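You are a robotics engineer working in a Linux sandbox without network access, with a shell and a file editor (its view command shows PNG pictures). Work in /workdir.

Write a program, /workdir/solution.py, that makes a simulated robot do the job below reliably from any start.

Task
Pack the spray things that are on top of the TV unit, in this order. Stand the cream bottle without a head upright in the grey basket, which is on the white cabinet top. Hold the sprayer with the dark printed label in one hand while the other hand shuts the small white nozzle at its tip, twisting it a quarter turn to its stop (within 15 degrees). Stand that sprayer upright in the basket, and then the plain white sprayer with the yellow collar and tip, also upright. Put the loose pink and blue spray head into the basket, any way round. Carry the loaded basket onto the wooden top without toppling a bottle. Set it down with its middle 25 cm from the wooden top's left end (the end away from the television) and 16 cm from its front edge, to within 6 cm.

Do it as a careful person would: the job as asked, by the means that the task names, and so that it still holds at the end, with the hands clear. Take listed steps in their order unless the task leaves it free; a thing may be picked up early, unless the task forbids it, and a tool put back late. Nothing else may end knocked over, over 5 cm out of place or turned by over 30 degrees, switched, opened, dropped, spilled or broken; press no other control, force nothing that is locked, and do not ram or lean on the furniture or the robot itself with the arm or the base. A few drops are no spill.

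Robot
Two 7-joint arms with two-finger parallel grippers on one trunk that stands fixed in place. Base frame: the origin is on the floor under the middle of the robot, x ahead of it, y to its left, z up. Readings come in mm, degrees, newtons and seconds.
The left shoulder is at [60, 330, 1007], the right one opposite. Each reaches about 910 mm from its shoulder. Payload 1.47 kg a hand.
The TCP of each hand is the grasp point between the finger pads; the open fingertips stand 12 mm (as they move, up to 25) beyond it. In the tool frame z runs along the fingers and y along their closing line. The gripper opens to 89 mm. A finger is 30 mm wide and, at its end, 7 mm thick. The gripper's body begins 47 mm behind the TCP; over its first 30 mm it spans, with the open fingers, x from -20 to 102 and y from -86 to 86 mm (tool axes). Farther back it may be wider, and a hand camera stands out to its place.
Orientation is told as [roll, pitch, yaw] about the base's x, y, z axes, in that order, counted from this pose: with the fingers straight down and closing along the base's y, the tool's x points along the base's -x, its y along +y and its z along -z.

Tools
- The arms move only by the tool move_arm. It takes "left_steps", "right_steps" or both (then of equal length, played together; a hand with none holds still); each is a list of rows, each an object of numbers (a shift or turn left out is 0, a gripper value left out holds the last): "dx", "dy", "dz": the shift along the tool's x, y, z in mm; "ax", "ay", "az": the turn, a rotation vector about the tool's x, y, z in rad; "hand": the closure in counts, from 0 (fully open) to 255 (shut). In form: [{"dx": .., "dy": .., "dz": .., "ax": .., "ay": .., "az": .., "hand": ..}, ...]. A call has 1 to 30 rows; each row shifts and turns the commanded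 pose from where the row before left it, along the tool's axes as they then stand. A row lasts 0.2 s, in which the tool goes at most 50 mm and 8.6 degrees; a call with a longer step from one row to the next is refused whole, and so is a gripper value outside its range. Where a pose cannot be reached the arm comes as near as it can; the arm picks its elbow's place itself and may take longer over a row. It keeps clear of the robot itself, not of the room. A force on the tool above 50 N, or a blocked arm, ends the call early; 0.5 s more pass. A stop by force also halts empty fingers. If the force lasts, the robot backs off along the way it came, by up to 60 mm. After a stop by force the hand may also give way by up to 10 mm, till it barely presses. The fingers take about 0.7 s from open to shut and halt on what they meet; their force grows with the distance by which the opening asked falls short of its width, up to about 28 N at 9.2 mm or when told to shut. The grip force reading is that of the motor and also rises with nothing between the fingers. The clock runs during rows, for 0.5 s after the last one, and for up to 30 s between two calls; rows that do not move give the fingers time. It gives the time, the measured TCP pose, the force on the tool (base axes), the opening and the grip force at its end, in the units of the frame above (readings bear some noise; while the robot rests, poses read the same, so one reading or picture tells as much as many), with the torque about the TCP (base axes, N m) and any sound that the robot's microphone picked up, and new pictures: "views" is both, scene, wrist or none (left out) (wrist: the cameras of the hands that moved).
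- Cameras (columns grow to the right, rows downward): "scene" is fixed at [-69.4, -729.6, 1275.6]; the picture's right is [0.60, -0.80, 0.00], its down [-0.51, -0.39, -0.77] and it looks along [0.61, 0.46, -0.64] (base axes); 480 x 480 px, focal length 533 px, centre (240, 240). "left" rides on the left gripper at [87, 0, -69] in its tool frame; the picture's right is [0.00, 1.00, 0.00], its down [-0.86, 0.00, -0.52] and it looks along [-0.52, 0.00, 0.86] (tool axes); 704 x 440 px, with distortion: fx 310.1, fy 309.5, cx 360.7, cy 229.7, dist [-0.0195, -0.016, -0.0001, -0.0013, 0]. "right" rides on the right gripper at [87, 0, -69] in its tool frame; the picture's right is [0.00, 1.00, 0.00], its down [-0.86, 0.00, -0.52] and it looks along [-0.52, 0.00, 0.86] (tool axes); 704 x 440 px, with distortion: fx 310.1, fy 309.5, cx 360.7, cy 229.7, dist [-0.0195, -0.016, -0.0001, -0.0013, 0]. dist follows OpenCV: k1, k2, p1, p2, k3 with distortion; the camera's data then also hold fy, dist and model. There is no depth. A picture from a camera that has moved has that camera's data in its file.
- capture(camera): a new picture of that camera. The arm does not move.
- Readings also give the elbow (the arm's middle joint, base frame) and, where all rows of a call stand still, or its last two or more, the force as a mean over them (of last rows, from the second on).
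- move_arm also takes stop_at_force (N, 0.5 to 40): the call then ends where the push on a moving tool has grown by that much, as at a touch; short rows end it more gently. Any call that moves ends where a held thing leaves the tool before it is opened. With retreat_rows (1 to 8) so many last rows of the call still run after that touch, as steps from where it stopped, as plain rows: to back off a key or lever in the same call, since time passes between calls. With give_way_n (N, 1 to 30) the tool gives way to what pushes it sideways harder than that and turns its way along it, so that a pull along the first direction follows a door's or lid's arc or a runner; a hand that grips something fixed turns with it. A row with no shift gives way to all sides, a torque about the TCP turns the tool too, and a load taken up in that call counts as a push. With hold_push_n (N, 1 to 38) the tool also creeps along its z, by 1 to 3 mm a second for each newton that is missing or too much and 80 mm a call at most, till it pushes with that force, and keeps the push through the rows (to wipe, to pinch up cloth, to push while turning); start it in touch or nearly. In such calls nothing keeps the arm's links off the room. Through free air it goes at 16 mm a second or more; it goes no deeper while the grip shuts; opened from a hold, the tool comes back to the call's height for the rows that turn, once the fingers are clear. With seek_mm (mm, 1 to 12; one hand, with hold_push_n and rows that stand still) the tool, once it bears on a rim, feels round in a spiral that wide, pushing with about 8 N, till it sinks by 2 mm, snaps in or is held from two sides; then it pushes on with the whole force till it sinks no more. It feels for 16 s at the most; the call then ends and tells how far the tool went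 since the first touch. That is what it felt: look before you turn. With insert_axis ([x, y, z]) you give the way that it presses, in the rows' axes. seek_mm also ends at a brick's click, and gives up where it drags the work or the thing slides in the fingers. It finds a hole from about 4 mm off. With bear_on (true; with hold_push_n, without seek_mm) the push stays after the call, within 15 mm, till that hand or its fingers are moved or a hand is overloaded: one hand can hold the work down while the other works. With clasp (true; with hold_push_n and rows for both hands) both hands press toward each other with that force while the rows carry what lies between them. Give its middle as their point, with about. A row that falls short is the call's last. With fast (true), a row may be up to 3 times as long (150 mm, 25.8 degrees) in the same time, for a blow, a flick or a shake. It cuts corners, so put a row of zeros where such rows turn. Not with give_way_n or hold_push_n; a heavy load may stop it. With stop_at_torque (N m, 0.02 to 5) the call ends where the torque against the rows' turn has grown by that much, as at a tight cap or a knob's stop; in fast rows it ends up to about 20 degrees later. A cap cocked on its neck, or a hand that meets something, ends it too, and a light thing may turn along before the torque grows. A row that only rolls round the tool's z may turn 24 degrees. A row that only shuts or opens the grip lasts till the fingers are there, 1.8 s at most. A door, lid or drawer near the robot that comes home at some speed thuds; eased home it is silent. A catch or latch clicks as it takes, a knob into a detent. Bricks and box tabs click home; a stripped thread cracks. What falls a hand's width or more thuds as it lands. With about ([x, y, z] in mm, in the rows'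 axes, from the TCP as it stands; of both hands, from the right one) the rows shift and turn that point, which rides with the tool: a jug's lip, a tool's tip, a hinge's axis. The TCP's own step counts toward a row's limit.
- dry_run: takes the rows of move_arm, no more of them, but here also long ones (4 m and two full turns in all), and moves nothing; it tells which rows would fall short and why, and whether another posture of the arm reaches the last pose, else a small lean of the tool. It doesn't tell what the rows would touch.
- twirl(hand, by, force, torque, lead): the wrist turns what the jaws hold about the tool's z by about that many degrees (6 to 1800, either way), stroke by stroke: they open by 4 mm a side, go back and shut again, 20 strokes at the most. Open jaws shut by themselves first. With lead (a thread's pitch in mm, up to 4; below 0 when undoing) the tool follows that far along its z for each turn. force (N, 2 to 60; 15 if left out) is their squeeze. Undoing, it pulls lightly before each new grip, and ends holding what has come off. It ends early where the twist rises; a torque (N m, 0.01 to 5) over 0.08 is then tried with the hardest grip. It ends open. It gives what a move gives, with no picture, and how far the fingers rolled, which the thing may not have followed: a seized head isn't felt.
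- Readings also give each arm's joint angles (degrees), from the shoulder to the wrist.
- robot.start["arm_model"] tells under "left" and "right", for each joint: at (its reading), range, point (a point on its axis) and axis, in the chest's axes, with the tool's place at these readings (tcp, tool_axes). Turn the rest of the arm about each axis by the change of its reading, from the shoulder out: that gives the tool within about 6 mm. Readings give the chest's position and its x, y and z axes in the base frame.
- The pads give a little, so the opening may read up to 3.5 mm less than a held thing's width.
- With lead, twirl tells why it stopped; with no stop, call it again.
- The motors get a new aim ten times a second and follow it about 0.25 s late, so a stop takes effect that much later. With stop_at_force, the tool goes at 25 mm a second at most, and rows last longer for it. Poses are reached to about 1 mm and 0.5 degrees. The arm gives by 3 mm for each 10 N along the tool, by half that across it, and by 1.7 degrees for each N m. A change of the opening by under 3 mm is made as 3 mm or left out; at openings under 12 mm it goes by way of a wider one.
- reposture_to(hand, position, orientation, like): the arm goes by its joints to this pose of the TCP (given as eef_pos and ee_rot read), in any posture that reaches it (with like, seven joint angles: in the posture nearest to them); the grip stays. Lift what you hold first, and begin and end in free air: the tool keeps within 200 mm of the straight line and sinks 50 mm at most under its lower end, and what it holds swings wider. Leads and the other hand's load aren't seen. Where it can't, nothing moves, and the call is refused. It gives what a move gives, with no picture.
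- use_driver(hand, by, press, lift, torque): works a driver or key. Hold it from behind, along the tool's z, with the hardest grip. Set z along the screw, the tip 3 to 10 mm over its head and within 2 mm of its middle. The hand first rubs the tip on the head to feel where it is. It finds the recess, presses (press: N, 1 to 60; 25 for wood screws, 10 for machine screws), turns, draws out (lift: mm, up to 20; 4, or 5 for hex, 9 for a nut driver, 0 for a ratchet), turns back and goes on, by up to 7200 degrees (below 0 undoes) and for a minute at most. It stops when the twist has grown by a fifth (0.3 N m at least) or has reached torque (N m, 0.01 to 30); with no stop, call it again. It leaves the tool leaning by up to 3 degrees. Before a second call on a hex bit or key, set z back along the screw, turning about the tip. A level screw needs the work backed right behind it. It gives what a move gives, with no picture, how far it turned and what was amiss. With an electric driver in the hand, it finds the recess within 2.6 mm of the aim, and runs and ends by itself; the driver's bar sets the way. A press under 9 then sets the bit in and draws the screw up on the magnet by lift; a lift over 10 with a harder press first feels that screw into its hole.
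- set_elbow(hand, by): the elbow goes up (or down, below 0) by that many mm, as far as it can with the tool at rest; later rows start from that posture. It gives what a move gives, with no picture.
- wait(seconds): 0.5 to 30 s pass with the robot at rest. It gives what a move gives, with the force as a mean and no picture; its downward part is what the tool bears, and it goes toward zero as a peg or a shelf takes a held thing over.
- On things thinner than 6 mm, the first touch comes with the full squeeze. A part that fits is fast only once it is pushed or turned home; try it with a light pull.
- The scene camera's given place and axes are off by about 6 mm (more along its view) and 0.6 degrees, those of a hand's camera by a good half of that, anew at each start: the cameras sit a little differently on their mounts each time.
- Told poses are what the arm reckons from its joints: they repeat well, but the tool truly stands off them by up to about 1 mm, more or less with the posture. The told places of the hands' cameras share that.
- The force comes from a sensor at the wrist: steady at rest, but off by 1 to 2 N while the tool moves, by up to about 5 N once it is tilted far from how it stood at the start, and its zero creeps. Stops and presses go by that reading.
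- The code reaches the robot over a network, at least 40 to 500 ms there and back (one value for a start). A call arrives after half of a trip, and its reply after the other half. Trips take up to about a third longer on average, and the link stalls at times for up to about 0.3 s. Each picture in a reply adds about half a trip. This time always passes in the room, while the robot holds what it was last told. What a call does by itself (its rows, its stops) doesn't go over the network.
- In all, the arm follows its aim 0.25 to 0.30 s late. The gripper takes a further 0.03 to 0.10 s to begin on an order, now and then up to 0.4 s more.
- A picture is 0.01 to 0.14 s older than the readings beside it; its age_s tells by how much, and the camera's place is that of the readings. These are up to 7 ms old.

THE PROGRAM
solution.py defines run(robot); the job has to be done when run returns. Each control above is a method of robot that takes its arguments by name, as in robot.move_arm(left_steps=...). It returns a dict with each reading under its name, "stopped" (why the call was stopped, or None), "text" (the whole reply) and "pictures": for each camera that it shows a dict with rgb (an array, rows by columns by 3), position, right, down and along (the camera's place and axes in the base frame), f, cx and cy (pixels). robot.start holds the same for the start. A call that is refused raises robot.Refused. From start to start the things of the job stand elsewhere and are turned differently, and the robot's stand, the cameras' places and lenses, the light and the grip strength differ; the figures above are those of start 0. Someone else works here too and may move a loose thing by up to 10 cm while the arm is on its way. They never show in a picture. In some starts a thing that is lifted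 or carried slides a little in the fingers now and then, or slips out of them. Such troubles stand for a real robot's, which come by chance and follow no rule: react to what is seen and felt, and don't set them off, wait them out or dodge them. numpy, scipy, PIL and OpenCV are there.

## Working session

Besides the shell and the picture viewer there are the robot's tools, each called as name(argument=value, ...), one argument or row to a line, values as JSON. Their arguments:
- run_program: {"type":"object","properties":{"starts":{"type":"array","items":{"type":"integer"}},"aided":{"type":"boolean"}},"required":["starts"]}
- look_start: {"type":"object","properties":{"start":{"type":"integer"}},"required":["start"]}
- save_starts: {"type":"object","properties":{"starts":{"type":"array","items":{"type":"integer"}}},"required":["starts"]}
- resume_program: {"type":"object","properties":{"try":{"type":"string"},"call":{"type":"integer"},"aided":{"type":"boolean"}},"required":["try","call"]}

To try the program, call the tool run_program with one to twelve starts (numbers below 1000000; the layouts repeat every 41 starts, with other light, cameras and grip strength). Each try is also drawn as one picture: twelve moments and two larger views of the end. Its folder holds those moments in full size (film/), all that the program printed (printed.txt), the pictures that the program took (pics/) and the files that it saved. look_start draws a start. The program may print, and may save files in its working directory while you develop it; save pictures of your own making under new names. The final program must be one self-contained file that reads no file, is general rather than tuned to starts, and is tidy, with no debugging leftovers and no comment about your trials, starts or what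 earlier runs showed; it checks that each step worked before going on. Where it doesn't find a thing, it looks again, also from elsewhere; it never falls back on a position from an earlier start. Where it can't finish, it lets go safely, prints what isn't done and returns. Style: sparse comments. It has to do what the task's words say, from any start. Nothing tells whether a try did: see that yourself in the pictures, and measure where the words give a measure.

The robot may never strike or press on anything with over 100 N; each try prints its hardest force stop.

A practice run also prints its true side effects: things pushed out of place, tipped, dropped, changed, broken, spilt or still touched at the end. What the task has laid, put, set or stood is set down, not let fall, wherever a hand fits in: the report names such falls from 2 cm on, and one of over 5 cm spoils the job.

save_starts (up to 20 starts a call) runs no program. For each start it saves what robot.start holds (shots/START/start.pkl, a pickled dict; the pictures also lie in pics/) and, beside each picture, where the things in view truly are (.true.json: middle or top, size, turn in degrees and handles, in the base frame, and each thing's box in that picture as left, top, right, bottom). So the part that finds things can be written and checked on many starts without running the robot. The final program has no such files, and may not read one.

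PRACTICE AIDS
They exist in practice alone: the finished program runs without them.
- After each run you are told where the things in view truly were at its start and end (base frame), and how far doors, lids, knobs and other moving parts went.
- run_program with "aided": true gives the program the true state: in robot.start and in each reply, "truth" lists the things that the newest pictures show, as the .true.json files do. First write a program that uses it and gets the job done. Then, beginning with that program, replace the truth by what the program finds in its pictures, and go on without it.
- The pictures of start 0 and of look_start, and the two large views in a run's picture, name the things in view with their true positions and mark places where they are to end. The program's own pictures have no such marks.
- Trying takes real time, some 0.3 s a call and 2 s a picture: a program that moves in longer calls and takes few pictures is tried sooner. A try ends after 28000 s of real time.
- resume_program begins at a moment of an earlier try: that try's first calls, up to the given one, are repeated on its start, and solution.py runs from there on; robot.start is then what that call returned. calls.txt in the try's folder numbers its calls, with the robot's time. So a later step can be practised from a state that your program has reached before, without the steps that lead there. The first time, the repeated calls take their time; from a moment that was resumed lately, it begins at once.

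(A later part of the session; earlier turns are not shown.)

```bash
cd /workdir; cat dev/p1_base.py dev/p3_shapes.py dev/p6_scene.py
```

```text
import copy
import functools
import itertools
from dataclasses import dataclass

import cv2
import numpy as np
from scipy import ndimage
from scipy.sparse.csgraph import dijkstra
from scipy.spatial import ConvexHull
from scipy.spatial.distance import cdist
from scipy.spatial.transform import Rotation

UP = np.array([0.0, 0.0, 1.0])
DOWNWARD = np.diag([-1.0, 1.0, -1.0])


class Mishap(Exception):
    """A step went wrong; it may be tried again after a new look."""
    tries = 1


class Missing(Mishap):
    """A whole search was in vain."""
    tries = 4


# ---------------------------------------------------------------- geometry

def unit(v):
    v = np.asarray(v, float)
    return v / np.maximum(np.linalg.norm(v, axis=-1, keepdims=True), 1e-9)


def norm(v):
    return np.linalg.norm(v, axis=-1)


def turn(axis, degrees):
    vector = unit(axis) * np.radians(np.asarray(degrees, float))[..., None]
    return Rotation.from_rotvec(vector.reshape(-1, 3)).as_matrix().reshape(vector.shape + (3,))


def yawed(degrees):
    return turn(UP, degrees)


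def angle_between(a, b):
    return np.degrees(np.arccos(np.clip(np.sum(unit(a) * unit(b), -1), -1, 1)))


def bearing(v):
    return np.degrees(np.arctan2(v[..., 1], v[..., 0]))


def wrap(degrees, period=360):
    return (degrees + period / 2) % period - period / 2


def ramp(values, low, high):
    return np.clip((values - low) / (high - low), 0, 1)


def grid(*ranges):
    return np.stack(np.meshgrid(*ranges, indexing="ij"), -1).reshape(-1, len(ranges)).astype(float)


def lines(*chains, step=4.0):
    """Points along polylines, and beside each the point a millimetre further on."""
    points, ahead = [], []
    for chain in chains:
        for a, b in itertools.pairwise(np.asarray(chain, float)):
            count = max(1, round(norm(b - a) / step))
            points.append(a + (np.arange(count)[:, None] + 0.5) / count * (b - a))
            ahead.append(points[-1] + unit(b - a))
    return np.concatenate(points), np.concatenate(ahead)


def peaks(rows, scores, apart, count):
    """The best rows that differ from each other by more than apart in some column."""
    found, scores = [], scores.copy()
    while len(found) < count and np.isfinite(scores).any():
        found.append(rows[np.argmax(scores)])
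        scores[(np.abs(rows - found[-1]) <= apart).all(1)] = -np.inf
    return np.array(found)


def cheapest(costs, count):
    order = np.argsort(costs)[:count]
    return order[np.isfinite(costs[order])]


def aim(heading, tilt, roll):
    """Tool axes: fingers tilted from straight down toward a heading; at roll 180 the camera is on top."""
    return yawed(heading) @ turn([0, -1, 0], tilt) @ yawed(roll) @ DOWNWARD


@dataclass
class Pose:
    p: np.ndarray
    R: np.ndarray

    def __post_init__(self):
        self.p, self.R = np.asarray(self.p, float), np.asarray(self.R, float)
        batch = np.broadcast_shapes(self.p.shape[:-1], self.R.shape[:-2])
        self.p, self.R = np.broadcast_to(self.p, batch + (3,)), np.broadcast_to(self.R, batch + (3, 3))

    def __matmul__(self, other):
        return Pose(self.p + (self.R @ other.p[..., None])[..., 0], self.R @ other.R)

    def __getitem__(self, index):
        return Pose(self.p[index], self.R[index])

    def __len__(self):
        return len(self.p)

    @property
    def inverse(self):
        back = np.swapaxes(self.R, -1, -2)
        return Pose(-(back @ self.p[..., None])[..., 0], back)

    @property
    def tilt(self):
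        return angle_between(self.R[..., 2], UP)

    def apply(self, points):
        return points @ np.swapaxes(self.R, -1, -2) + self.p[..., None, :]

    def at(self, point):
        return self.p + self.R @ np.asarray(point, float)

    def local(self, points):
        return (points - self.p) @ self.R

    def shifted(self, by):
        return Pose(self.p + by, self.R)

    def backed(self, distance):
        return Pose(self.p - np.asarray(distance)[..., None] * self.R[..., 2], self.R)

    def toward(self, other, share):
        twist = Rotation.from_matrix(self.R.T @ other.R).as_rotvec()
        share = np.asarray(share, float)[..., None]
        return Pose(self.p + share * (other.p - self.p), self.R @ Rotation.from_rotvec(share * twist).as_matrix())

    def gap(self, other):
        return norm(self.p - other.p), np.degrees(Rotation.from_matrix(self.inverse.R @ other.R).magnitude())


def stack(poses):
    return Pose(np.array([pose.p for pose in poses]), np.array([pose.R for pose in poses]))


def level(rows, height):
    """Upright poses from rows of x, y and yaw."""
    rows = np.asarray(rows, float)
    return Pose(rows * [1, 1, 0] + np.multiply.outer(height, UP), yawed(rows[..., 2]))


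# ---------------------------------------------------------------- shapes (mm)

WOOD_TOP, CABINET_TOP, BASKET_FLOOR = 442.0, 420.0, 3.0
WALL, CABINET_FRONT, CABINET_LEFT, CABINET_RIGHT = 315.0, -60.0, 589.0, -591.0
RIM, RIM_HEIGHT, HANDLE_HEIGHT, RIM_CORNER, FLARE = np.array([166.0, 124.0]), 89.0, 107.0, 45.0, 0.24
NOZZLE, NOZZLE_AXIS = np.array([48.5, 0, 203.0]), unit([0.929, 0, 0.37])
MOUNT = Pose([86.7, 0, -69.7], np.array([[0, 1, 0], [-0.856, 0, -0.517], [-0.517, 0, 0.856]]).T)
BODY, COLLAR, NOZZLE_HOLE = 40 * UP, 149 * UP, NOZZLE + 7 * NOZZLE_AXIS
TUBE = np.array([[-10, 0, 45], [-10, 0, 0], [-12, 0, -30], [-16, 0, -60], [-22, 0, -94.0]])
HEAD_WEIGHT = np.array([0, 0, 68.0])


def rod(start, direction, profile, sides=28):
    """Corners of a round part; the profile lists (distance along it, radius)."""
    direction = unit(direction)
    across = unit(np.cross(direction, [0, 1, 0]))
    spokes = turn(direction, np.arange(sides) * 360 / sides) @ across
    return np.concatenate([np.asarray(start, float) + s * direction + r * spokes for s, r in profile])


def slab(outline, half):
    return np.array([[x, y, z] for x, z in outline for y in (-half, half)], float)


def thinned(points, cell):
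    points = np.random.default_rng(0).permutation(points)
    return points[np.unique(np.round(points / cell), axis=0, return_index=True)[1]]


class Shape:
    """A rigid thing as named convex parts, with its distance field, points of its skin and points inside."""
    CELL = 2.5

    def __init__(self, parts):
        self.names, self.parts = zip(*parts)
        self.corners = np.concatenate(self.parts)
        self.origin = self.corners.min(0) - 12 * self.CELL
        cells = np.ceil((self.corners.max(0) - self.origin) / self.CELL).astype(int) + 13
        centres = self.origin + self.CELL * np.moveaxis(np.indices(cells), 0, -1)
        owner = np.full(cells, "", "U8")
        for name, part in parts:
            near = ((centres > part.min(0) - 1) & (centres < part.max(0) + 1)).all(-1)
            planes = np.unique(ConvexHull(part).equations.round(3), axis=0)
            points = centres[near]
            inside = np.all([points @ plane[:3] + plane[3] < 0.5 for plane in planes], 0)
            owner[near] = np.where(inside, name, owner[near])
        depth = ndimage.distance_transform_edt(owner != "")
        self.field = (self.CELL * (ndimage.distance_transform_edt(owner == "") - depth)).astype(np.float32)
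        self.field -= np.sign(self.field) * self.CELL / 4
        self.skin = thinned(centres[depth == 1], 13)
        self.cores = {name: thinned(centres[(owner == name) & (depth > 1)], 11) for name in self.names}

    def distance(self, points):
        cell = (points - self.origin) / self.CELL
        inner = np.clip(cell, 0, np.array(self.field.shape) - 1)
        return self.field[tuple(np.moveaxis(np.rint(inner).astype(int), -1, 0))] + 0.8 * self.CELL * norm(cell - inner)

    def outline(self, pose, view, step=4.0):
        """Points of the shape that lie on its parts' outlines in a view, each with a point just ahead."""
        hulls, chains = [], []
        for part in self.parts:
            pixels = view.project(pose.apply(part)).astype(np.float32)
            order = cv2.convexHull(pixels, returnPoints=False)[:, 0]
            hulls.append(pixels[order])
            chains.append(part[np.r_[order, order[0]]])
        depths = [norm(pose.at(part.mean(0)) - view.pose.p) for part in self.parts]
        points, ahead, owners = [], [], []
        for i, chain in enumerate(chains):
            p, a = lines(chain, step=step)
            pixels, keep = view.project(pose.apply(p)), np.ones(len(p), bool)
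            for j, hull in enumerate(hulls):
                if j != i and (depths[j] < depths[i] or self.names[j] == self.names[i]):
                    side, offset = unit(np.roll(hull, -1, 0) - hull), pixels[:, None] - hull
                    keep &= (side[:, 0] * offset[..., 1] - side[:, 1] * offset[..., 0]).min(1) < -0.5
            points.append(p[keep])
            ahead.append(a[keep])
            owners += [self.names[i]] * keep.sum()
        return np.concatenate(points), np.concatenate(ahead), np.array(owners)


BOTTLE_PARTS = [("bottle", rod([0, 0, 0], UP, [(0, 42), (3, 45), (66, 45.5), (72, 43), (80, 36), (97, 20)], 40)),
                ("bottle", rod([0, 0, 0], UP, [(97, 19.8), (139, 15.5)], 20))]
BOTTLE = Shape(BOTTLE_PARTS + [("bottle", rod([0, 0, 0], UP, [(139, 11.8), (155, 11.8)], 16))])
SPRAYER_PARTS = BOTTLE_PARTS + [
    ("yellow", rod([0, 0, 0], UP, [(139, 16.5), (157, 16.5), (159, 14.5)], 20)),
    ("head", rod([0, 0, 0], UP, [(159, 10), (170, 10)], 12)),
    ("head", slab([(-11.5, 170), (-11.5, 183), (0, 191), (14, 180), (11, 170)], 9.5)),
    ("head", slab([(0, 191), (40.5, 208), (45, 196), (14, 180)], 9.5)),
    ("head", slab([(3, 193), (-8, 193), (-19, 189), (-18, 187), (0, 190)], 7.5)),
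    ("head", slab([(-19, 189), (-29, 181), (-38, 171), (-36.5, 170), (-18, 187)], 7.5))]
TIP = rod(NOZZLE, NOZZLE_AXIS, [(-6, 7.2), (3.5, 7.2), (6.5, 4.5)], 12)
SPRAYER, YELLOW_TIPPED = (Shape(SPRAYER_PARTS + [(colour, TIP)]) for colour in ("white", "yellow"))
SPRAYER_TOP = Shape(SPRAYER_PARTS[len(BOTTLE_PARTS):] + [("white", TIP)])
HEAD = Shape([
    ("blue", slab([(-28, 74), (-20, 91), (0, 94), (10, 94), (10, 68), (-20, 67)], 11)),
    ("blue", slab([(10, 94), (20, 94), (38, 90), (38, 74), (10, 73)], 10)),
    ("blue", slab([(-22, 89), (-37, 73), (-26, 73)], 8)),
    ("blue", rod([-10, 0, 0], UP, [(57, 10), (68, 10)], 10)),
    ("pink", rod([-10, 0, 0], UP, [(38, 16.5), (55, 16.5), (57, 14)], 14)),
    ("pink", rod([0, 0, 64], [1, 0, 0], [(0, 4), (16, 4)], 6)),
    ("pink", slab([(17, 74), (25, 74), (25, 58), (14, 58)], 5.5)),
    ("pink", slab([(25, 58), (39, 22), (35, 21), (21, 42), (14, 58)], 5.5)),
    ("pink", rod([38, 0, 82], [1, 0, 0], [(0, 7.5), (8, 7.5), (11, 5)], 8))] + [
    ("tube", rod(a, b - a, [(0, 2.2), (norm(b - a), 2.2)], 6)) for a, b in itertools.pairwise(TUBE)])


def basket_loop(height=RIM_HEIGHT, inset=0.0, step=6.0):
    """Points round the basket's wall at a height, and their level outward normals."""
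    radius = RIM_CORNER - FLARE * (RIM_HEIGHT - height) - inset
    angles = np.radians(np.add.outer(np.arange(4) * 90, np.linspace(0, 90, 8)))
    centres = np.array([[1, 1], [-1, 1], [-1, -1], [1, -1]])[:, None] * (RIM - RIM_CORNER)
    loop = (centres + radius * np.stack([np.cos(angles), np.sin(angles)], -1)).reshape(-1, 2)
    loop = np.c_[loop, np.full(len(loop), height)]
    points, ahead = lines(np.r_[loop, loop[:1]], step=step)
    return points, np.cross(ahead - points, UP)


def rim_height(points):
    handle = (np.abs(points[..., 0]) > 120) * np.cos(np.minimum(np.abs(points[..., 1]) / 68, 1) * np.pi / 2) ** 2
    return RIM_HEIGHT + (HANDLE_HEIGHT - RIM_HEIGHT) * handle


def past_rim(points):
    """Level distance of points outside the rim's outline (below 0 inside), in the basket's frame."""
    corner = np.abs(points[..., :2]) - (RIM - RIM_CORNER)
    return norm(np.maximum(corner, 0)) + np.minimum(corner.max(-1), 0) - RIM_CORNER


class Basket:
    rim, outward = basket_loop(step=15)
    rim[:, 2] = rim_height(rim)
    skin = corners = np.r_[rim, basket_loop(0, 4, step=25)[0]]

    @staticmethod
    def distance(points):
        beyond, height = past_rim(points), np.clip(points[..., 2], 0, rim_height(points) - 3)
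        across = beyond + 4 + FLARE * np.maximum(RIM_HEIGHT - height, 0)
        return np.hypot(0.97 * across, points[..., 2] - height) - 3

    @staticmethod
    def outline(_pose, _view, step):
        rim = basket_loop(step=step)[0]
        rim[:, 2] = rim_height(rim)
        return rim, rim + unit(np.roll(rim, -1, 0) - np.roll(rim, 1, 0)), np.full(len(rim), "rim")


CREAM, LABELLED, PLAIN = "the cream bottle", "the labelled sprayer", "the plain sprayer"
SPRAY_HEAD, BASKET = "the pink and blue spray head", "the basket"
BOTTLES = (CREAM, LABELLED, PLAIN)
SHAPES = {BASKET: Basket, CREAM: BOTTLE, LABELLED: SPRAYER, PLAIN: YELLOW_TIPPED, SPRAY_HEAD: HEAD}


# ---------------------------------------------------------------- clearance

FAR = 3000
FURNITURE = {
    "wall": ((WALL, -FAR, 0), (FAR, FAR, FAR)),
    "cabinet": ((CABINET_FRONT, -FAR, 0), (WALL, CABINET_LEFT, CABINET_TOP - 3)),
    "wood": ((0, -FAR, 0), (WALL, 0, WOOD_TOP - 3)),
    "switches": ((WALL - 24, 38, 580), (FAR, 187, 674)),
    "television": ((170, -FAR, 0), (FAR, -570, 915)),
    "television foot": ((55, -FAR, 0), (FAR, -645, 500)),
    "cloth": ((175, 360, 0), (FAR, 520, 440)),
    "desk": ((-FAR, 595, 0), (FAR, FAR, 810)),
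    "things on the desk": ((-FAR, 700, 0), (FAR, FAR, 950)),
}
UNSEEN = ((0, -600, 0), (FAR, 500, 650))
ROBOT = [((-FAR, -FAR, 660), (175, FAR, 745)), ((-FAR, 240, 660), (145, 420, 1080)), ((-FAR, -420, 660), (145, -240, 1080))]
ABOVE_THINGS = WOOD_TOP + 230
SLACK = 16


def box_distance(points, low, high):
    beyond = np.maximum(np.array(low) - points, points - np.array(high))
    return norm(np.maximum(beyond, 0)) + np.minimum(beyond.max(-1), 0)


def fingertip(opening):
    return 25 - 13 * (opening / 89) ** 2


def hand_spheres(opening, closing_to=None):
    """Spheres round a hand in its tool frame, as rows of x, y, z and radius."""
    half, tip = opening / 2, fingertip(opening if closing_to is None else closing_to)
    knuckle = [np.interp(opening, [0, 37, 89], place) for place in ([41, 58, 76], [-40, -50, -70])]
    side = [(x, half + 6.5, tip - back, 6.5) for x in (-9, 0, 9) for back in (6, 18, 30)]
    side += [(x, y, z, 11) for x in (-7, 7) for y, z in ((half + 15, tip - 45), knuckle)]
    side += [(0, 30, -78, 23), (0, 27, -105, 27), (0, 14, -140, 38)]
    middle = [(0, 0, -78, 23), (0, 0, -185, 46), (0, 0, -235, 50), (-45, 0, -150, 27),
              (86, 0, -73, 24), (62, 0, -95, 15), (40, 0, -115, 15)]
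    return np.r_[side, np.array(side) * [1, -1, 1, 1], middle]


def padded(points, radius):
    return np.c_[points, np.full(len(points), radius)]


def placed(poses, spheres):
    centres = poses.apply(spheres[:, :3])
    return np.concatenate([centres, np.broadcast_to(spheres[:, 3:], centres.shape[:-1] + (1,))], -1)


def crowding(gap, least=2.5, ample=22):
    return np.where(gap < least, np.inf, (np.maximum(ample - gap, 0) / 11) ** 2)


def centre(name, pose):
    return pose.at(HEAD_WEIGHT if name == SPRAY_HEAD else BODY)


def shift(name, before, after):
    """How far a thing has moved; for the basket, its farthest corner."""
    if name == BASKET:
        return norm(before.apply(Basket.rim) - after.apply(Basket.rim)).max()
    return norm(centre(name, before) - centre(name, after))


class Scene:
    """Where the room and the loose things are believed to be."""

    def __init__(self):
        self.room = None
        self.poses, self.sightings = {}, {}
        self.unsure = set(SHAPES)
        self.furniture = dict(FURNITURE)

    def distance(self, points, skip=()):
        local = self.room.local(points)
        fields = [box_distance(local, *box) for name, box in self.furniture.items() if name not in skip]
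        fields += [box_distance(points, *box) for box in ROBOT]
        fields += [SHAPES[name].distance(pose.local(points)) for name, pose in self.poses.items() if name not in skip]
        return np.min(fields, 0)

    def gap(self, spheres, skip=()):
        return (self.distance(spheres[..., :3], skip) - spheres[..., 3]).min(-1)

    def hides(self, eye, points, skip=()):
        """Whether something stands between an eye and each point."""
        way = unit(eye - points)[..., None, :] * np.arange(12, 260, 7.0)[:, None]
        return self.distance(points[..., None, :] + way, (*skip, "unseen", "switches")).min(-1) < 1

    def spots(self, step):
        """Points all over the two tops."""
        return self.room.apply(grid(np.arange(CABINET_FRONT, WALL, step), np.arange(CABINET_RIGHT, CABINET_LEFT, step), [0]))

    def over_basket(self, points, inset=15):
        if BASKET not in self.poses:
            return np.zeros(np.shape(points)[:-1], bool)
        return past_rim(self.poses[BASKET].local(points)) < -inset

    def surface(self, points):
        """The height of the furniture under points."""
        local = self.room.local(points)
        return np.where((local[..., 0] > 0) & (local[..., 1] < 0), WOOD_TOP, CABINET_TOP)

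    def ground(self, points):
        floor = self.poses[BASKET].p[2] + BASKET_FLOOR if BASKET in self.poses else 0
        return np.where(self.over_basket(points), floor, self.surface(points))

    def packed(self, name):
        pose = self.poses[name]
        if name == SPRAY_HEAD:
            middle = pose.at([0, 0, 0])
            return self.over_basket(middle, 5) and self.over_basket(pose.at(HEAD_WEIGHT)) \
                and pose.at(HEAD_WEIGHT)[2] < self.ground(middle) + RIM_HEIGHT
        return self.over_basket(pose.p, 45) and pose.tilt < 12

    def put(self, name, pose, sightings=()):
        if name == BASKET and name in self.poses and shift(name, self.poses[name], pose) > SLACK:
            for rider in self.contents():
                self.poses[rider], self.sightings[rider] = pose @ self.poses[BASKET].inverse @ self.poses[rider], ()
        self.poses[name], self.sightings[name] = pose, sightings
        self.unsure.discard(name)

    def forget(self, name):
        self.unsure.add(name)
        if name != BASKET:
            self.poses.pop(name, None)

    def contents(self):
        return [name for name, pose in self.poses.items() if name != BASKET and self.over_basket(centre(name, pose))]
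```

```bash
cd /workdir; cat dev/p8_plan.py
```

```text
# ---------------------------------------------------------------- planning

STANDOFF = 75
SLOTS = np.array([[-85, 42, 0], [0, -42, 0], [85, 42, 0]])
TWIST_STROKE = 115


class Grips:
    """Tool poses on a shape that close to one width, each with the way in that leaves the shape untouched."""

    def __init__(self, shape, tools, costs, width, opening, ways=None):
        ways = tools.R[..., 2] if ways is None else ways
        self.width, self.opening, self.spheres = width, opening, hand_spheres(opening, width)
        gap = np.min([(shape.distance(tools.shifted(-back * ways).apply(self.spheres[:, :3])) - self.spheres[:, 3]).min(1)
                      for back in range(0, STANDOFF, 12)], 0)
        shut = placed(tools, hand_spheres(width + 4))
        costs = costs + crowding(gap, 1.5, 8)
        free = np.isfinite(costs) & ((shape.distance(shut[..., :3]) - shut[..., 3]).min(1) > -2.5)
        self.tools, self.ways, self.costs = tools[free], ways[free], costs[free]

    def as_held(self, load):
        """The one grip that a hand has on its load."""
        grip = copy.copy(self)
        grip.tools, grip.ways = stack([load.hold.inverse]), load.way[None]
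        return grip

    def stops(self, scene, name, things, index=0, sway=0):
        """From hovering to the grip on a thing and up to carrying height with it; reversed, they set it down."""
        tools = things @ self.tools[index]
        way = (things.R @ self.ways[index][..., None])[..., 0]
        near = tools.shifted(-STANDOFF * way)
        hover = near.shifted(np.maximum(ABOVE_THINGS - near.backed(-25).p[..., 2:], 0) * UP)
        lift = carrying_height(scene, name, things.p) - things.apply(SHAPES[name].corners[::3])[..., 2].min(-1)
        rising = [tools.shifted(sway + np.multiply.outer(40 + share * (lift - 40), UP)) for share in (0, 0.5, 1)]
        return [hover, near, tools.shifted(-STANDOFF / 2 * way), tools, *rising]


def carrying_height(scene, name, places):
    """Just above the basket's handles, or above all things where a taller one stands near."""
    low = CABINET_TOP + HANDLE_HEIGHT + 38
    points = np.concatenate([pose.apply(SHAPES[each].skin) for each, pose in scene.poses.items() if each != name])
    tall = points[points[:, 2] > low - 15, :2]
    crowded = norm(places[..., None, :2] - tall).min(-1, initial=FAR) < 70
    return np.where(crowded | (name == SPRAY_HEAD), ABOVE_THINGS - 15, low)


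def neck_grips(shape):
    """Grips round a bottle's neck; the costly ones are for a bottle that has fallen over."""
    heading, tilt, roll, height, back = grid(np.arange(0, 360, 15), [25, 35, 45, 55, 70, 85, 100], [180, 0],
                                             [130, 115], [4, 14]).T
    tools = Pose(np.outer(height, UP), aim(heading, tilt, roll)).backed(back)
    costs = ((np.minimum(tilt, 80) - 40) / 25) ** 2 + 3 * (roll == 0) + 2 * (height < 130) + 2 * (back > 4)
    if shape is BOTTLE:
        return Grips(shape, tools, costs, 37, 66)
    # A sprayer's head would hook the fingers on a slanting way out.
    return Grips(shape, tools, costs + 2, 37, 66, unit(tools.R[..., 2] * [1, 1, 0]))


def barrel_grips():
    """Grips on the flat sides of a sprayer's head, from behind, with the fingertips clear of its round stem."""
    tilt = np.arange(12.0, 45, 6)
    axes = aim(0, tilt, 180)
    tools = Pose([11, 0, 169] + axes @ [15, 0, -fingertip(19)], axes)
    return Grips(SPRAYER, tools, ((tilt - 28) / 20) ** 2, 19, 52)


def head_grips():
    """Random grips on the loose head: on its tube, collar, flanks and nose, and from its top to under its collar."""
    rng = np.random.default_rng(0)

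    def pinches(centres, closings, depths, width, opening, costs):
        depth, aside = rng.uniform([depths[0], -7], [depths[1], 7], (len(centres), 2)).T
        closings = closings * rng.choice([-1, 1], (len(centres), 1))
        across = unit(np.cross(closings, rng.normal(size=centres.shape)))
        axes = np.stack([across, closings, np.cross(across, closings)], -1)
        tools = Pose(centres + aside[:, None] * across, axes).backed(fingertip(width) - depth)
        return Grips(HEAD, tools, costs + ((depths[1] - depth) / 12) ** 2 + (aside / 9) ** 2, width, opening)

    heights, spokes = rng.uniform(-82, 20, 20000), yawed(rng.uniform(0, 360, 20000))[..., 0]
    tube = np.c_[np.interp(heights, TUBE[::-1, 2], TUBE[::-1, 0]), 0 * heights, heights]
    return [pinches(tube, spokes, (8, 20), 4.4, 38, ramp(-heights, 65, 85)),
            pinches(tube, spokes, (6, 16), 4.4, 22, ramp(-heights, 65, 85) + 2),
            pinches(np.tile([-10, 0, 47], (3000, 1)), spokes[:3000], (7, 20), 33, 56, 0.5),
            pinches(rng.uniform([-15, 0, 80], [30, 0, 84], (2000, 3)), [0, 1, 0], (4, 14), 21.5, 48, 0),
            pinches(np.tile([41, 0, 82], (2000, 1)), UP, (4, 12), 16, 36, 1),
            pinches(rng.uniform([-20, -10, 66], [0, 10, 66], (3000, 3)), UP, (4, 12), 55, 78, 1.5)]


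def rim_grips():
    straight = (np.abs(Basket.outward).max(1) > 0.999) & (Basket.rim[:, 2] < RIM_HEIGHT + 1) | \
        (np.abs(Basket.rim[:, 1]) < 10)
    index, flip, lean, depth = grid(np.flatnonzero(straight), [-1, 1], [-30, -15, 0, 15, 30], [38, 50]).T
    rim, outward = Basket.rim[index.astype(int)], Basket.outward[index.astype(int)]
    down = unit(-UP - FLARE * outward)
    across = unit(outward - FLARE * UP) * flip[:, None]
    axes = np.stack([np.cross(across, down), across, down], -1) @ turn([0, 1, 0], lean)
    tools = Pose(rim - 4 * outward, axes).backed(fingertip(3) - depth)
    return Grips(Basket, tools, (norm(rim[:, :2]) - RIM[1]) / 15 + (lean / 30) ** 2 + (50 - depth) / 15, 3.2, 30)


def all_grips():
    sprayer = [barrel_grips(), neck_grips(SPRAYER)]
    return {CREAM: [neck_grips(BOTTLE)], LABELLED: sprayer, PLAIN: sprayer, SPRAY_HEAD: head_grips(),
            BASKET: [rim_grips()]}


def settled(scene, name, poses):
    """The poses raised or lowered till the thing touches the ground, and the cost of lowering it there."""
    shape = SHAPES[name]
    lowest = poses.apply(shape.corners)[..., 2].min(-1)
    poses = poses.shifted((scene.ground(poses.p) - lowest)[:, None] * UP)
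    gap = np.min([scene.gap(placed(poses.shifted(rise * UP), padded(shape.skin, 0)), (name, "wood", "cabinet"))
                  for rise in (0, 45, 90, 135)], 0)
    return poses, crowding(gap, 2, 10)


def bottle_places(scene, name, shoulder):
    """Upright poses in the basket. Three bottles stand in a zigzag that leaves the middle of the near side free."""
    basket = scene.poses[BASKET]
    inside = basket.local(np.array([scene.poses[each].p for each in scene.contents() if each in BOTTLES and each != name]
                                   ).reshape(-1, 3)) * [1, 1, 0]
    spots = grid(np.linspace(-85, 85, 13), np.linspace(-42, 42, 7), [0])
    costs = np.full(len(spots), np.inf)
    for slots in (SLOTS, -SLOTS):
        free = slots[cdist(slots, inside).min(1, initial=FAR) > 100]
        pattern = 6 * abs(3 - len(inside) - len(free)) + 3 * (basket.R @ slots.sum(0) @ [1, 0.6, 0] > 0)
        for slot in free:
            nearness = (norm(basket.apply(free) - shoulder).max() - norm(basket.at(slot) - shoulder)) / 50
            costs = np.minimum(costs, pattern + nearness + norm(spots - slot) / 10)
    costs = np.where(cdist(spots, inside).min(1, initial=FAR) > 97, np.minimum(costs, 20), np.inf)
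    index, yaw = grid(cheapest(costs, 8), np.arange(0, 360, 15)).T
    poses, extra = settled(scene, name, Pose(basket.apply(spots[index.astype(int)]), yawed(yaw)))
    return poses, costs[index.astype(int)] + extra


def bottle_attitudes(name):
    """Turns of a bottle and what each costs: upright, or lying so that it can be stood up with the next grip."""
    upright = yawed(np.arange(0, 360, 15))
    heading, roll = grid([105, 130, 155], np.arange(0, 360, 15) if name == CREAM else [90, 270]).T
    lying = yawed(heading) @ turn([0, 1, 0], 90 if name == CREAM else 98) @ yawed(roll)
    costs = angle_between(upright[..., 0], [0, 1, 0]) / 60 * (name != CREAM)
    return np.r_[upright, lying], np.r_[costs, np.full(len(lying), 10)]


def head_attitudes():
    """Turns of the loose head with its tube up, slanting or level, and what each costs."""
    rows = np.r_[grid([0], [0], np.arange(0, 360, 30)), grid(np.arange(0, 360, 45), [25, 50], np.arange(0, 360, 45)),
                 grid(np.arange(0, 360, 20), [88], [0, 90, 180, 270])]
    return aim(rows[:, 0], rows[:, 1], rows[:, 2]), np.minimum(rows[:, 1], 50) / 40


def head_places(scene):
    """Poses of the loose head in the roomiest corners of the basket, best where its tube does not lean outward."""
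    basket = scene.poses[BASKET]
    floor = basket.apply(grid(np.arange(-110, 111, 10), np.arange(-70, 71, 10), [30]))
    spots = peaks(floor, scene.distance(floor, (SPRAY_HEAD, "wood", "cabinet")), [35, 35, 1], 4)
    axes, costs = head_attitudes()
    spot, turned = grid(range(len(spots)), range(len(axes))).astype(int).T
    poses = Pose(spots[spot] - axes[turned] @ [5, 0, 60], axes[turned])
    inside = scene.over_basket(poses.p, 30)
    poses, extra = settled(scene, SPRAY_HEAD, poses[inside])
    return poses, costs[turned[inside]] + extra + 4 * ramp(past_rim(basket.local(poses.at(TUBE[-1]))), -35, 15)


def free_places(scene, name):
    """Poses on the wooden top where a thing can rest to be gripped anew, best where both hands get at it."""
    spots = scene.room.apply(grid([70, 110, 150, 190], np.arange(-70, -500, -40), [WOOD_TOP + 60]))
    room = scene.distance(spots, (name, "wood", "cabinet"))
    costs = 4 * (1 - ramp(room, 50, 120)) + norm(np.abs(spots[:, :2]) + [0, 330]) / 100
    chosen = peaks(np.c_[spots, costs - costs.min()], -costs, [50, 50, 1, FAR], 3)
    axes, costs = head_attitudes() if name == SPRAY_HEAD else bottle_attitudes(name)
    spot, turned = grid(range(len(chosen)), range(len(axes))).astype(int).T
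    poses, extra = settled(scene, name, Pose(chosen[spot, :3], axes[turned]))
    return poses, chosen[spot, 3] + costs[turned] + extra


@dataclass
class Plan:
    cost: float = np.inf
    arm: Arm = None
    grips: Grips = None
    index: int = 0
    goal: Pose = None
    posture: np.ndarray = None
    sway: np.ndarray = 0


def best_plan(plans):
    return min(plans, key=lambda plan: plan.cost, default=Plan())


def way_up(scene, name, sway):
    """Spheres on a thing's skin at several stages of being lifted."""
    stages = [scene.poses[name].shifted(min(rise / 40, 1) * sway + rise * UP) for rise in (20, 40, 70, 100, 140, 180)]
    return placed(stack(stages), padded(SHAPES[name].skin, 0)).reshape(-1, 4)


def ways_to_take(arms, name, families, skip=()):
    """For each arm and kind of grip, a plan that holds the costs and postures of all its grips."""
    scene, skip = arms[0].scene, (name, *skip)
    sways = np.r_[[np.zeros(3)], *(size * yawed(np.arange(0, 360, 45))[..., 0] for size in (12, 25, 50))]
    gaps = [scene.gap(way_up(scene, name, sway), (*skip, "wood", "cabinet")) for sway in sways]
    k = np.argmax(np.minimum(gaps, 35) - norm(sways) / 20)
    plans = []
    for arm, grips in itertools.product(arms, families):
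        index = np.arange(len(grips.tools))
        stops = grips.stops(scene, name, scene.poses[name], index, sways[k])
        costs, postures = arm.assess(stops, grips.spheres, grips.costs + 8 * (1 - ramp(gaps[k], -4, 4)), skip)
        plans.append(Plan(costs + arm.effort(postures) / 2, arm, grips, index, None, postures, sways[k]))
    return sorted(plans, key=lambda plan: plan.cost.min())


def plan_transfer(ways, name, goals, goal_costs):
    """The best way to take a thing that also serves to set it down at one of the goals."""
    best = Plan()
    for way in ways:
        index, goal = grid(cheapest(way.cost, 40), cheapest(goal_costs, 300)).astype(int).T
        if len(index) and way.cost.min() + goal_costs.min() < best.cost:
            stops = way.grips.stops(way.arm.scene, name, goals[goal], index)[::-1]
            total, _ = way.arm.assess(stops, way.grips.spheres, way.cost[index] + goal_costs[goal], (name,))
            k = np.argmin(total)
            if total[k] < best.cost:
                best = Plan(total[k], way.arm, way.grips, index[k], goals[goal[k]], way.posture[index[k]], way.sway)
    return best


def plan_placing(arm, grips, goals, goal_costs):
    usable = cheapest(goal_costs, 300)
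    if not len(usable):
        return Plan()
    grips = grips.as_held(arm.load)
    stops = grips.stops(arm.scene, arm.load.name, goals[usable])[::-1]
    costs, postures = arm.assess(stops, grips.spheres, goal_costs[usable])
    k = np.argmin(costs + arm.effort(postures) / 2)
    return Plan(costs[k], arm, grips, 0, goals[usable[k]], postures[k])


def nozzle_tool(roll, back=0.0):
    """The pose on a sprayer of the tool whose fingertips pinch the nozzle."""
    axes = aim(180, angle_between(NOZZLE_AXIS, UP), 180) @ yawed(roll)
    return Pose(NOZZLE, axes).backed(fingertip(14.5) - 5 + back)


def plan_twist(holder):
    """Where one hand holds the sprayer, and how the other is rolled when it begins to twist."""
    scene, helper, hold = holder.scene, holder.other, holder.load.hold
    side = np.sign(helper.kinematics.shoulder[1])
    stations = scene.room @ level(grid([30, 80, 130], [-60, -140, -220], side * np.array([50, 70, 90, 110])), WOOD_TOP + 45)
    costs = crowding(scene.gap(placed(stations, holder.load.spheres)), 15, 35)
    costs, postures = holder.assess([stations @ hold.inverse], hand_spheres(holder.opening), costs)
    rolls, hand = np.arange(-180, 180, 15), hand_spheres(32, 14.5)
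    own, turning = placed(hold.inverse, hand_spheres(holder.opening)), []
    for roll in rolls:
        swept = placed(nozzle_tool(roll + np.linspace(0, TWIST_STROKE, 9)), hand).reshape(-1, 4)
        turning.append((cdist(swept[:, :3], own[:, :3]) - swept[:, 3:] - own[:, 3]).min())
    station, roll = grid(range(len(stations)), range(len(rolls))).astype(int).T
    stops = [stations[station] @ nozzle_tool(rolls[roll] + by, back)
             for by, back in ((0, 60), (0, 0), (TWIST_STROKE / 2, 0), (TWIST_STROKE, 0), (TWIST_STROKE, 60))]
    total, second = helper.assess(stops, hand, costs[station] + crowding(np.array(turning), 1, 15)[roll], limit=250)
    k = np.argmin(total)
    if not np.isfinite(total[k]):
        raise Mishap("the hands cannot meet at the nozzle")
    return stations[station[k]], postures[station[k]], rolls[roll[k]], second[k]


def basket_path(scene, start, goal):
    """Level poses of the basket from where it stands to a goal, just above the tops and clear of the wall."""
    first, last = scene.room.inverse @ start, scene.room.inverse @ goal
    share = np.linspace(0, 1, 13)
    yaws = bearing(first.R[:, 0]) + wrap(bearing(last.R[:, 0]) - bearing(first.R[:, 0])) * ramp(share, 0.2, 0.9)
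    places = first.p + ramp(share, 0.1, 1)[:, None] * (last.p - first.p)
    places[:, 2] = max(first.p[2], last.p[2]) + 24
    deepest = WALL - 35 - (Basket.rim @ yawed(yaws)[:, 0].T).max(0)
    places[1:-1, 0] = np.minimum(places[1:-1, 0], deepest[1:-1])
    return scene.room @ Pose(places, yawed(yaws))


def roomier_places(arms, name, families):
    """Poses of the basket on the cabinet that leave a hand room to take a thing, and what taking it then costs."""
    scene = arms[0].scene
    basket, riders = scene.poses[BASKET], (BASKET, *scene.contents())
    yaw = bearing((scene.room.inverse @ basket).R[:, 0])
    rows = grid([30, 60, 95], np.arange(140, 400, 25), yaw + np.arange(-90, 91, 15))
    goals = scene.room @ level(rows, CABINET_TOP)
    free = scene.gap(placed(goals, padded(Basket.skin, 0)), (*riders, "cabinet")) > 12
    goals, rows = goals[free], rows[free]
    others = [each for each in (*scene.poses, *scene.furniture) if each not in riders]
    ways, costs = ways_to_take(arms, name, families, riders), np.full(len(goals), np.inf)
    for way in ways[:3]:
        for k in cheapest(way.cost, 24)[::3]:
            stops = stack(way.grips.stops(scene, name, scene.poses[name], k, way.sway))
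            swept = np.r_[placed(stops, way.grips.spheres).reshape(-1, 4), way_up(scene, name, way.sway)[::3]]
            costs = np.minimum(costs, way.cost[k] + crowding(scene.gap(placed(basket @ goals.inverse, swept), others), 8, 30))
    distance, angle = basket.gap(goals)
    order = cheapest(costs + distance / 150 + angle / 60 + np.maximum(60 - rows[:, 0], 0) / 40, 3)
    return goals[order], costs[order].max(initial=0) if len(order) else np.inf


def plan_carry(arms, grips, goals):
    """The best grip on the rim with which one arm can carry the basket to one of the goals."""
    scene, plans = arms[0].scene, []
    start, riders = scene.poses[BASKET], (BASKET, *scene.contents())
    index = np.arange(len(grips.tools))
    hover, near, _, tools = grips.stops(scene, BASKET, start, index)[:4]
    costs = grips.costs + crowding(np.min([scene.gap(placed(stop, grips.spheres), (BASKET,)) for stop in (
        hover, near, tools.backed(50), tools.backed(25), tools)], 0))
    for arm, goal in itertools.product(arms, goals):
        path = basket_path(scene, start, goal)
        passing = scene.gap(placed(path[2:], padded(Basket.skin, 0)), (*riders, SPRAY_HEAD, "wood", "cabinet")).min()
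        extra = abs(wrap(bearing(goal.R[:, 0]) - bearing(start.R[:, 0]))) / 90 + crowding(passing, 3, 15)
        stops = [hover, tools, *(pose @ grips.tools for pose in path[::2]), *grips.stops(scene, BASKET, goal, index)[3::-3]]
        total, postures = arm.assess(stops, grips.spheres, costs + extra, riders, limit=60)
        k = np.argmin(total)
        plans.append(Plan(total[k], arm, grips, k, goal, postures[k]))
    return best_plan(plans)
```

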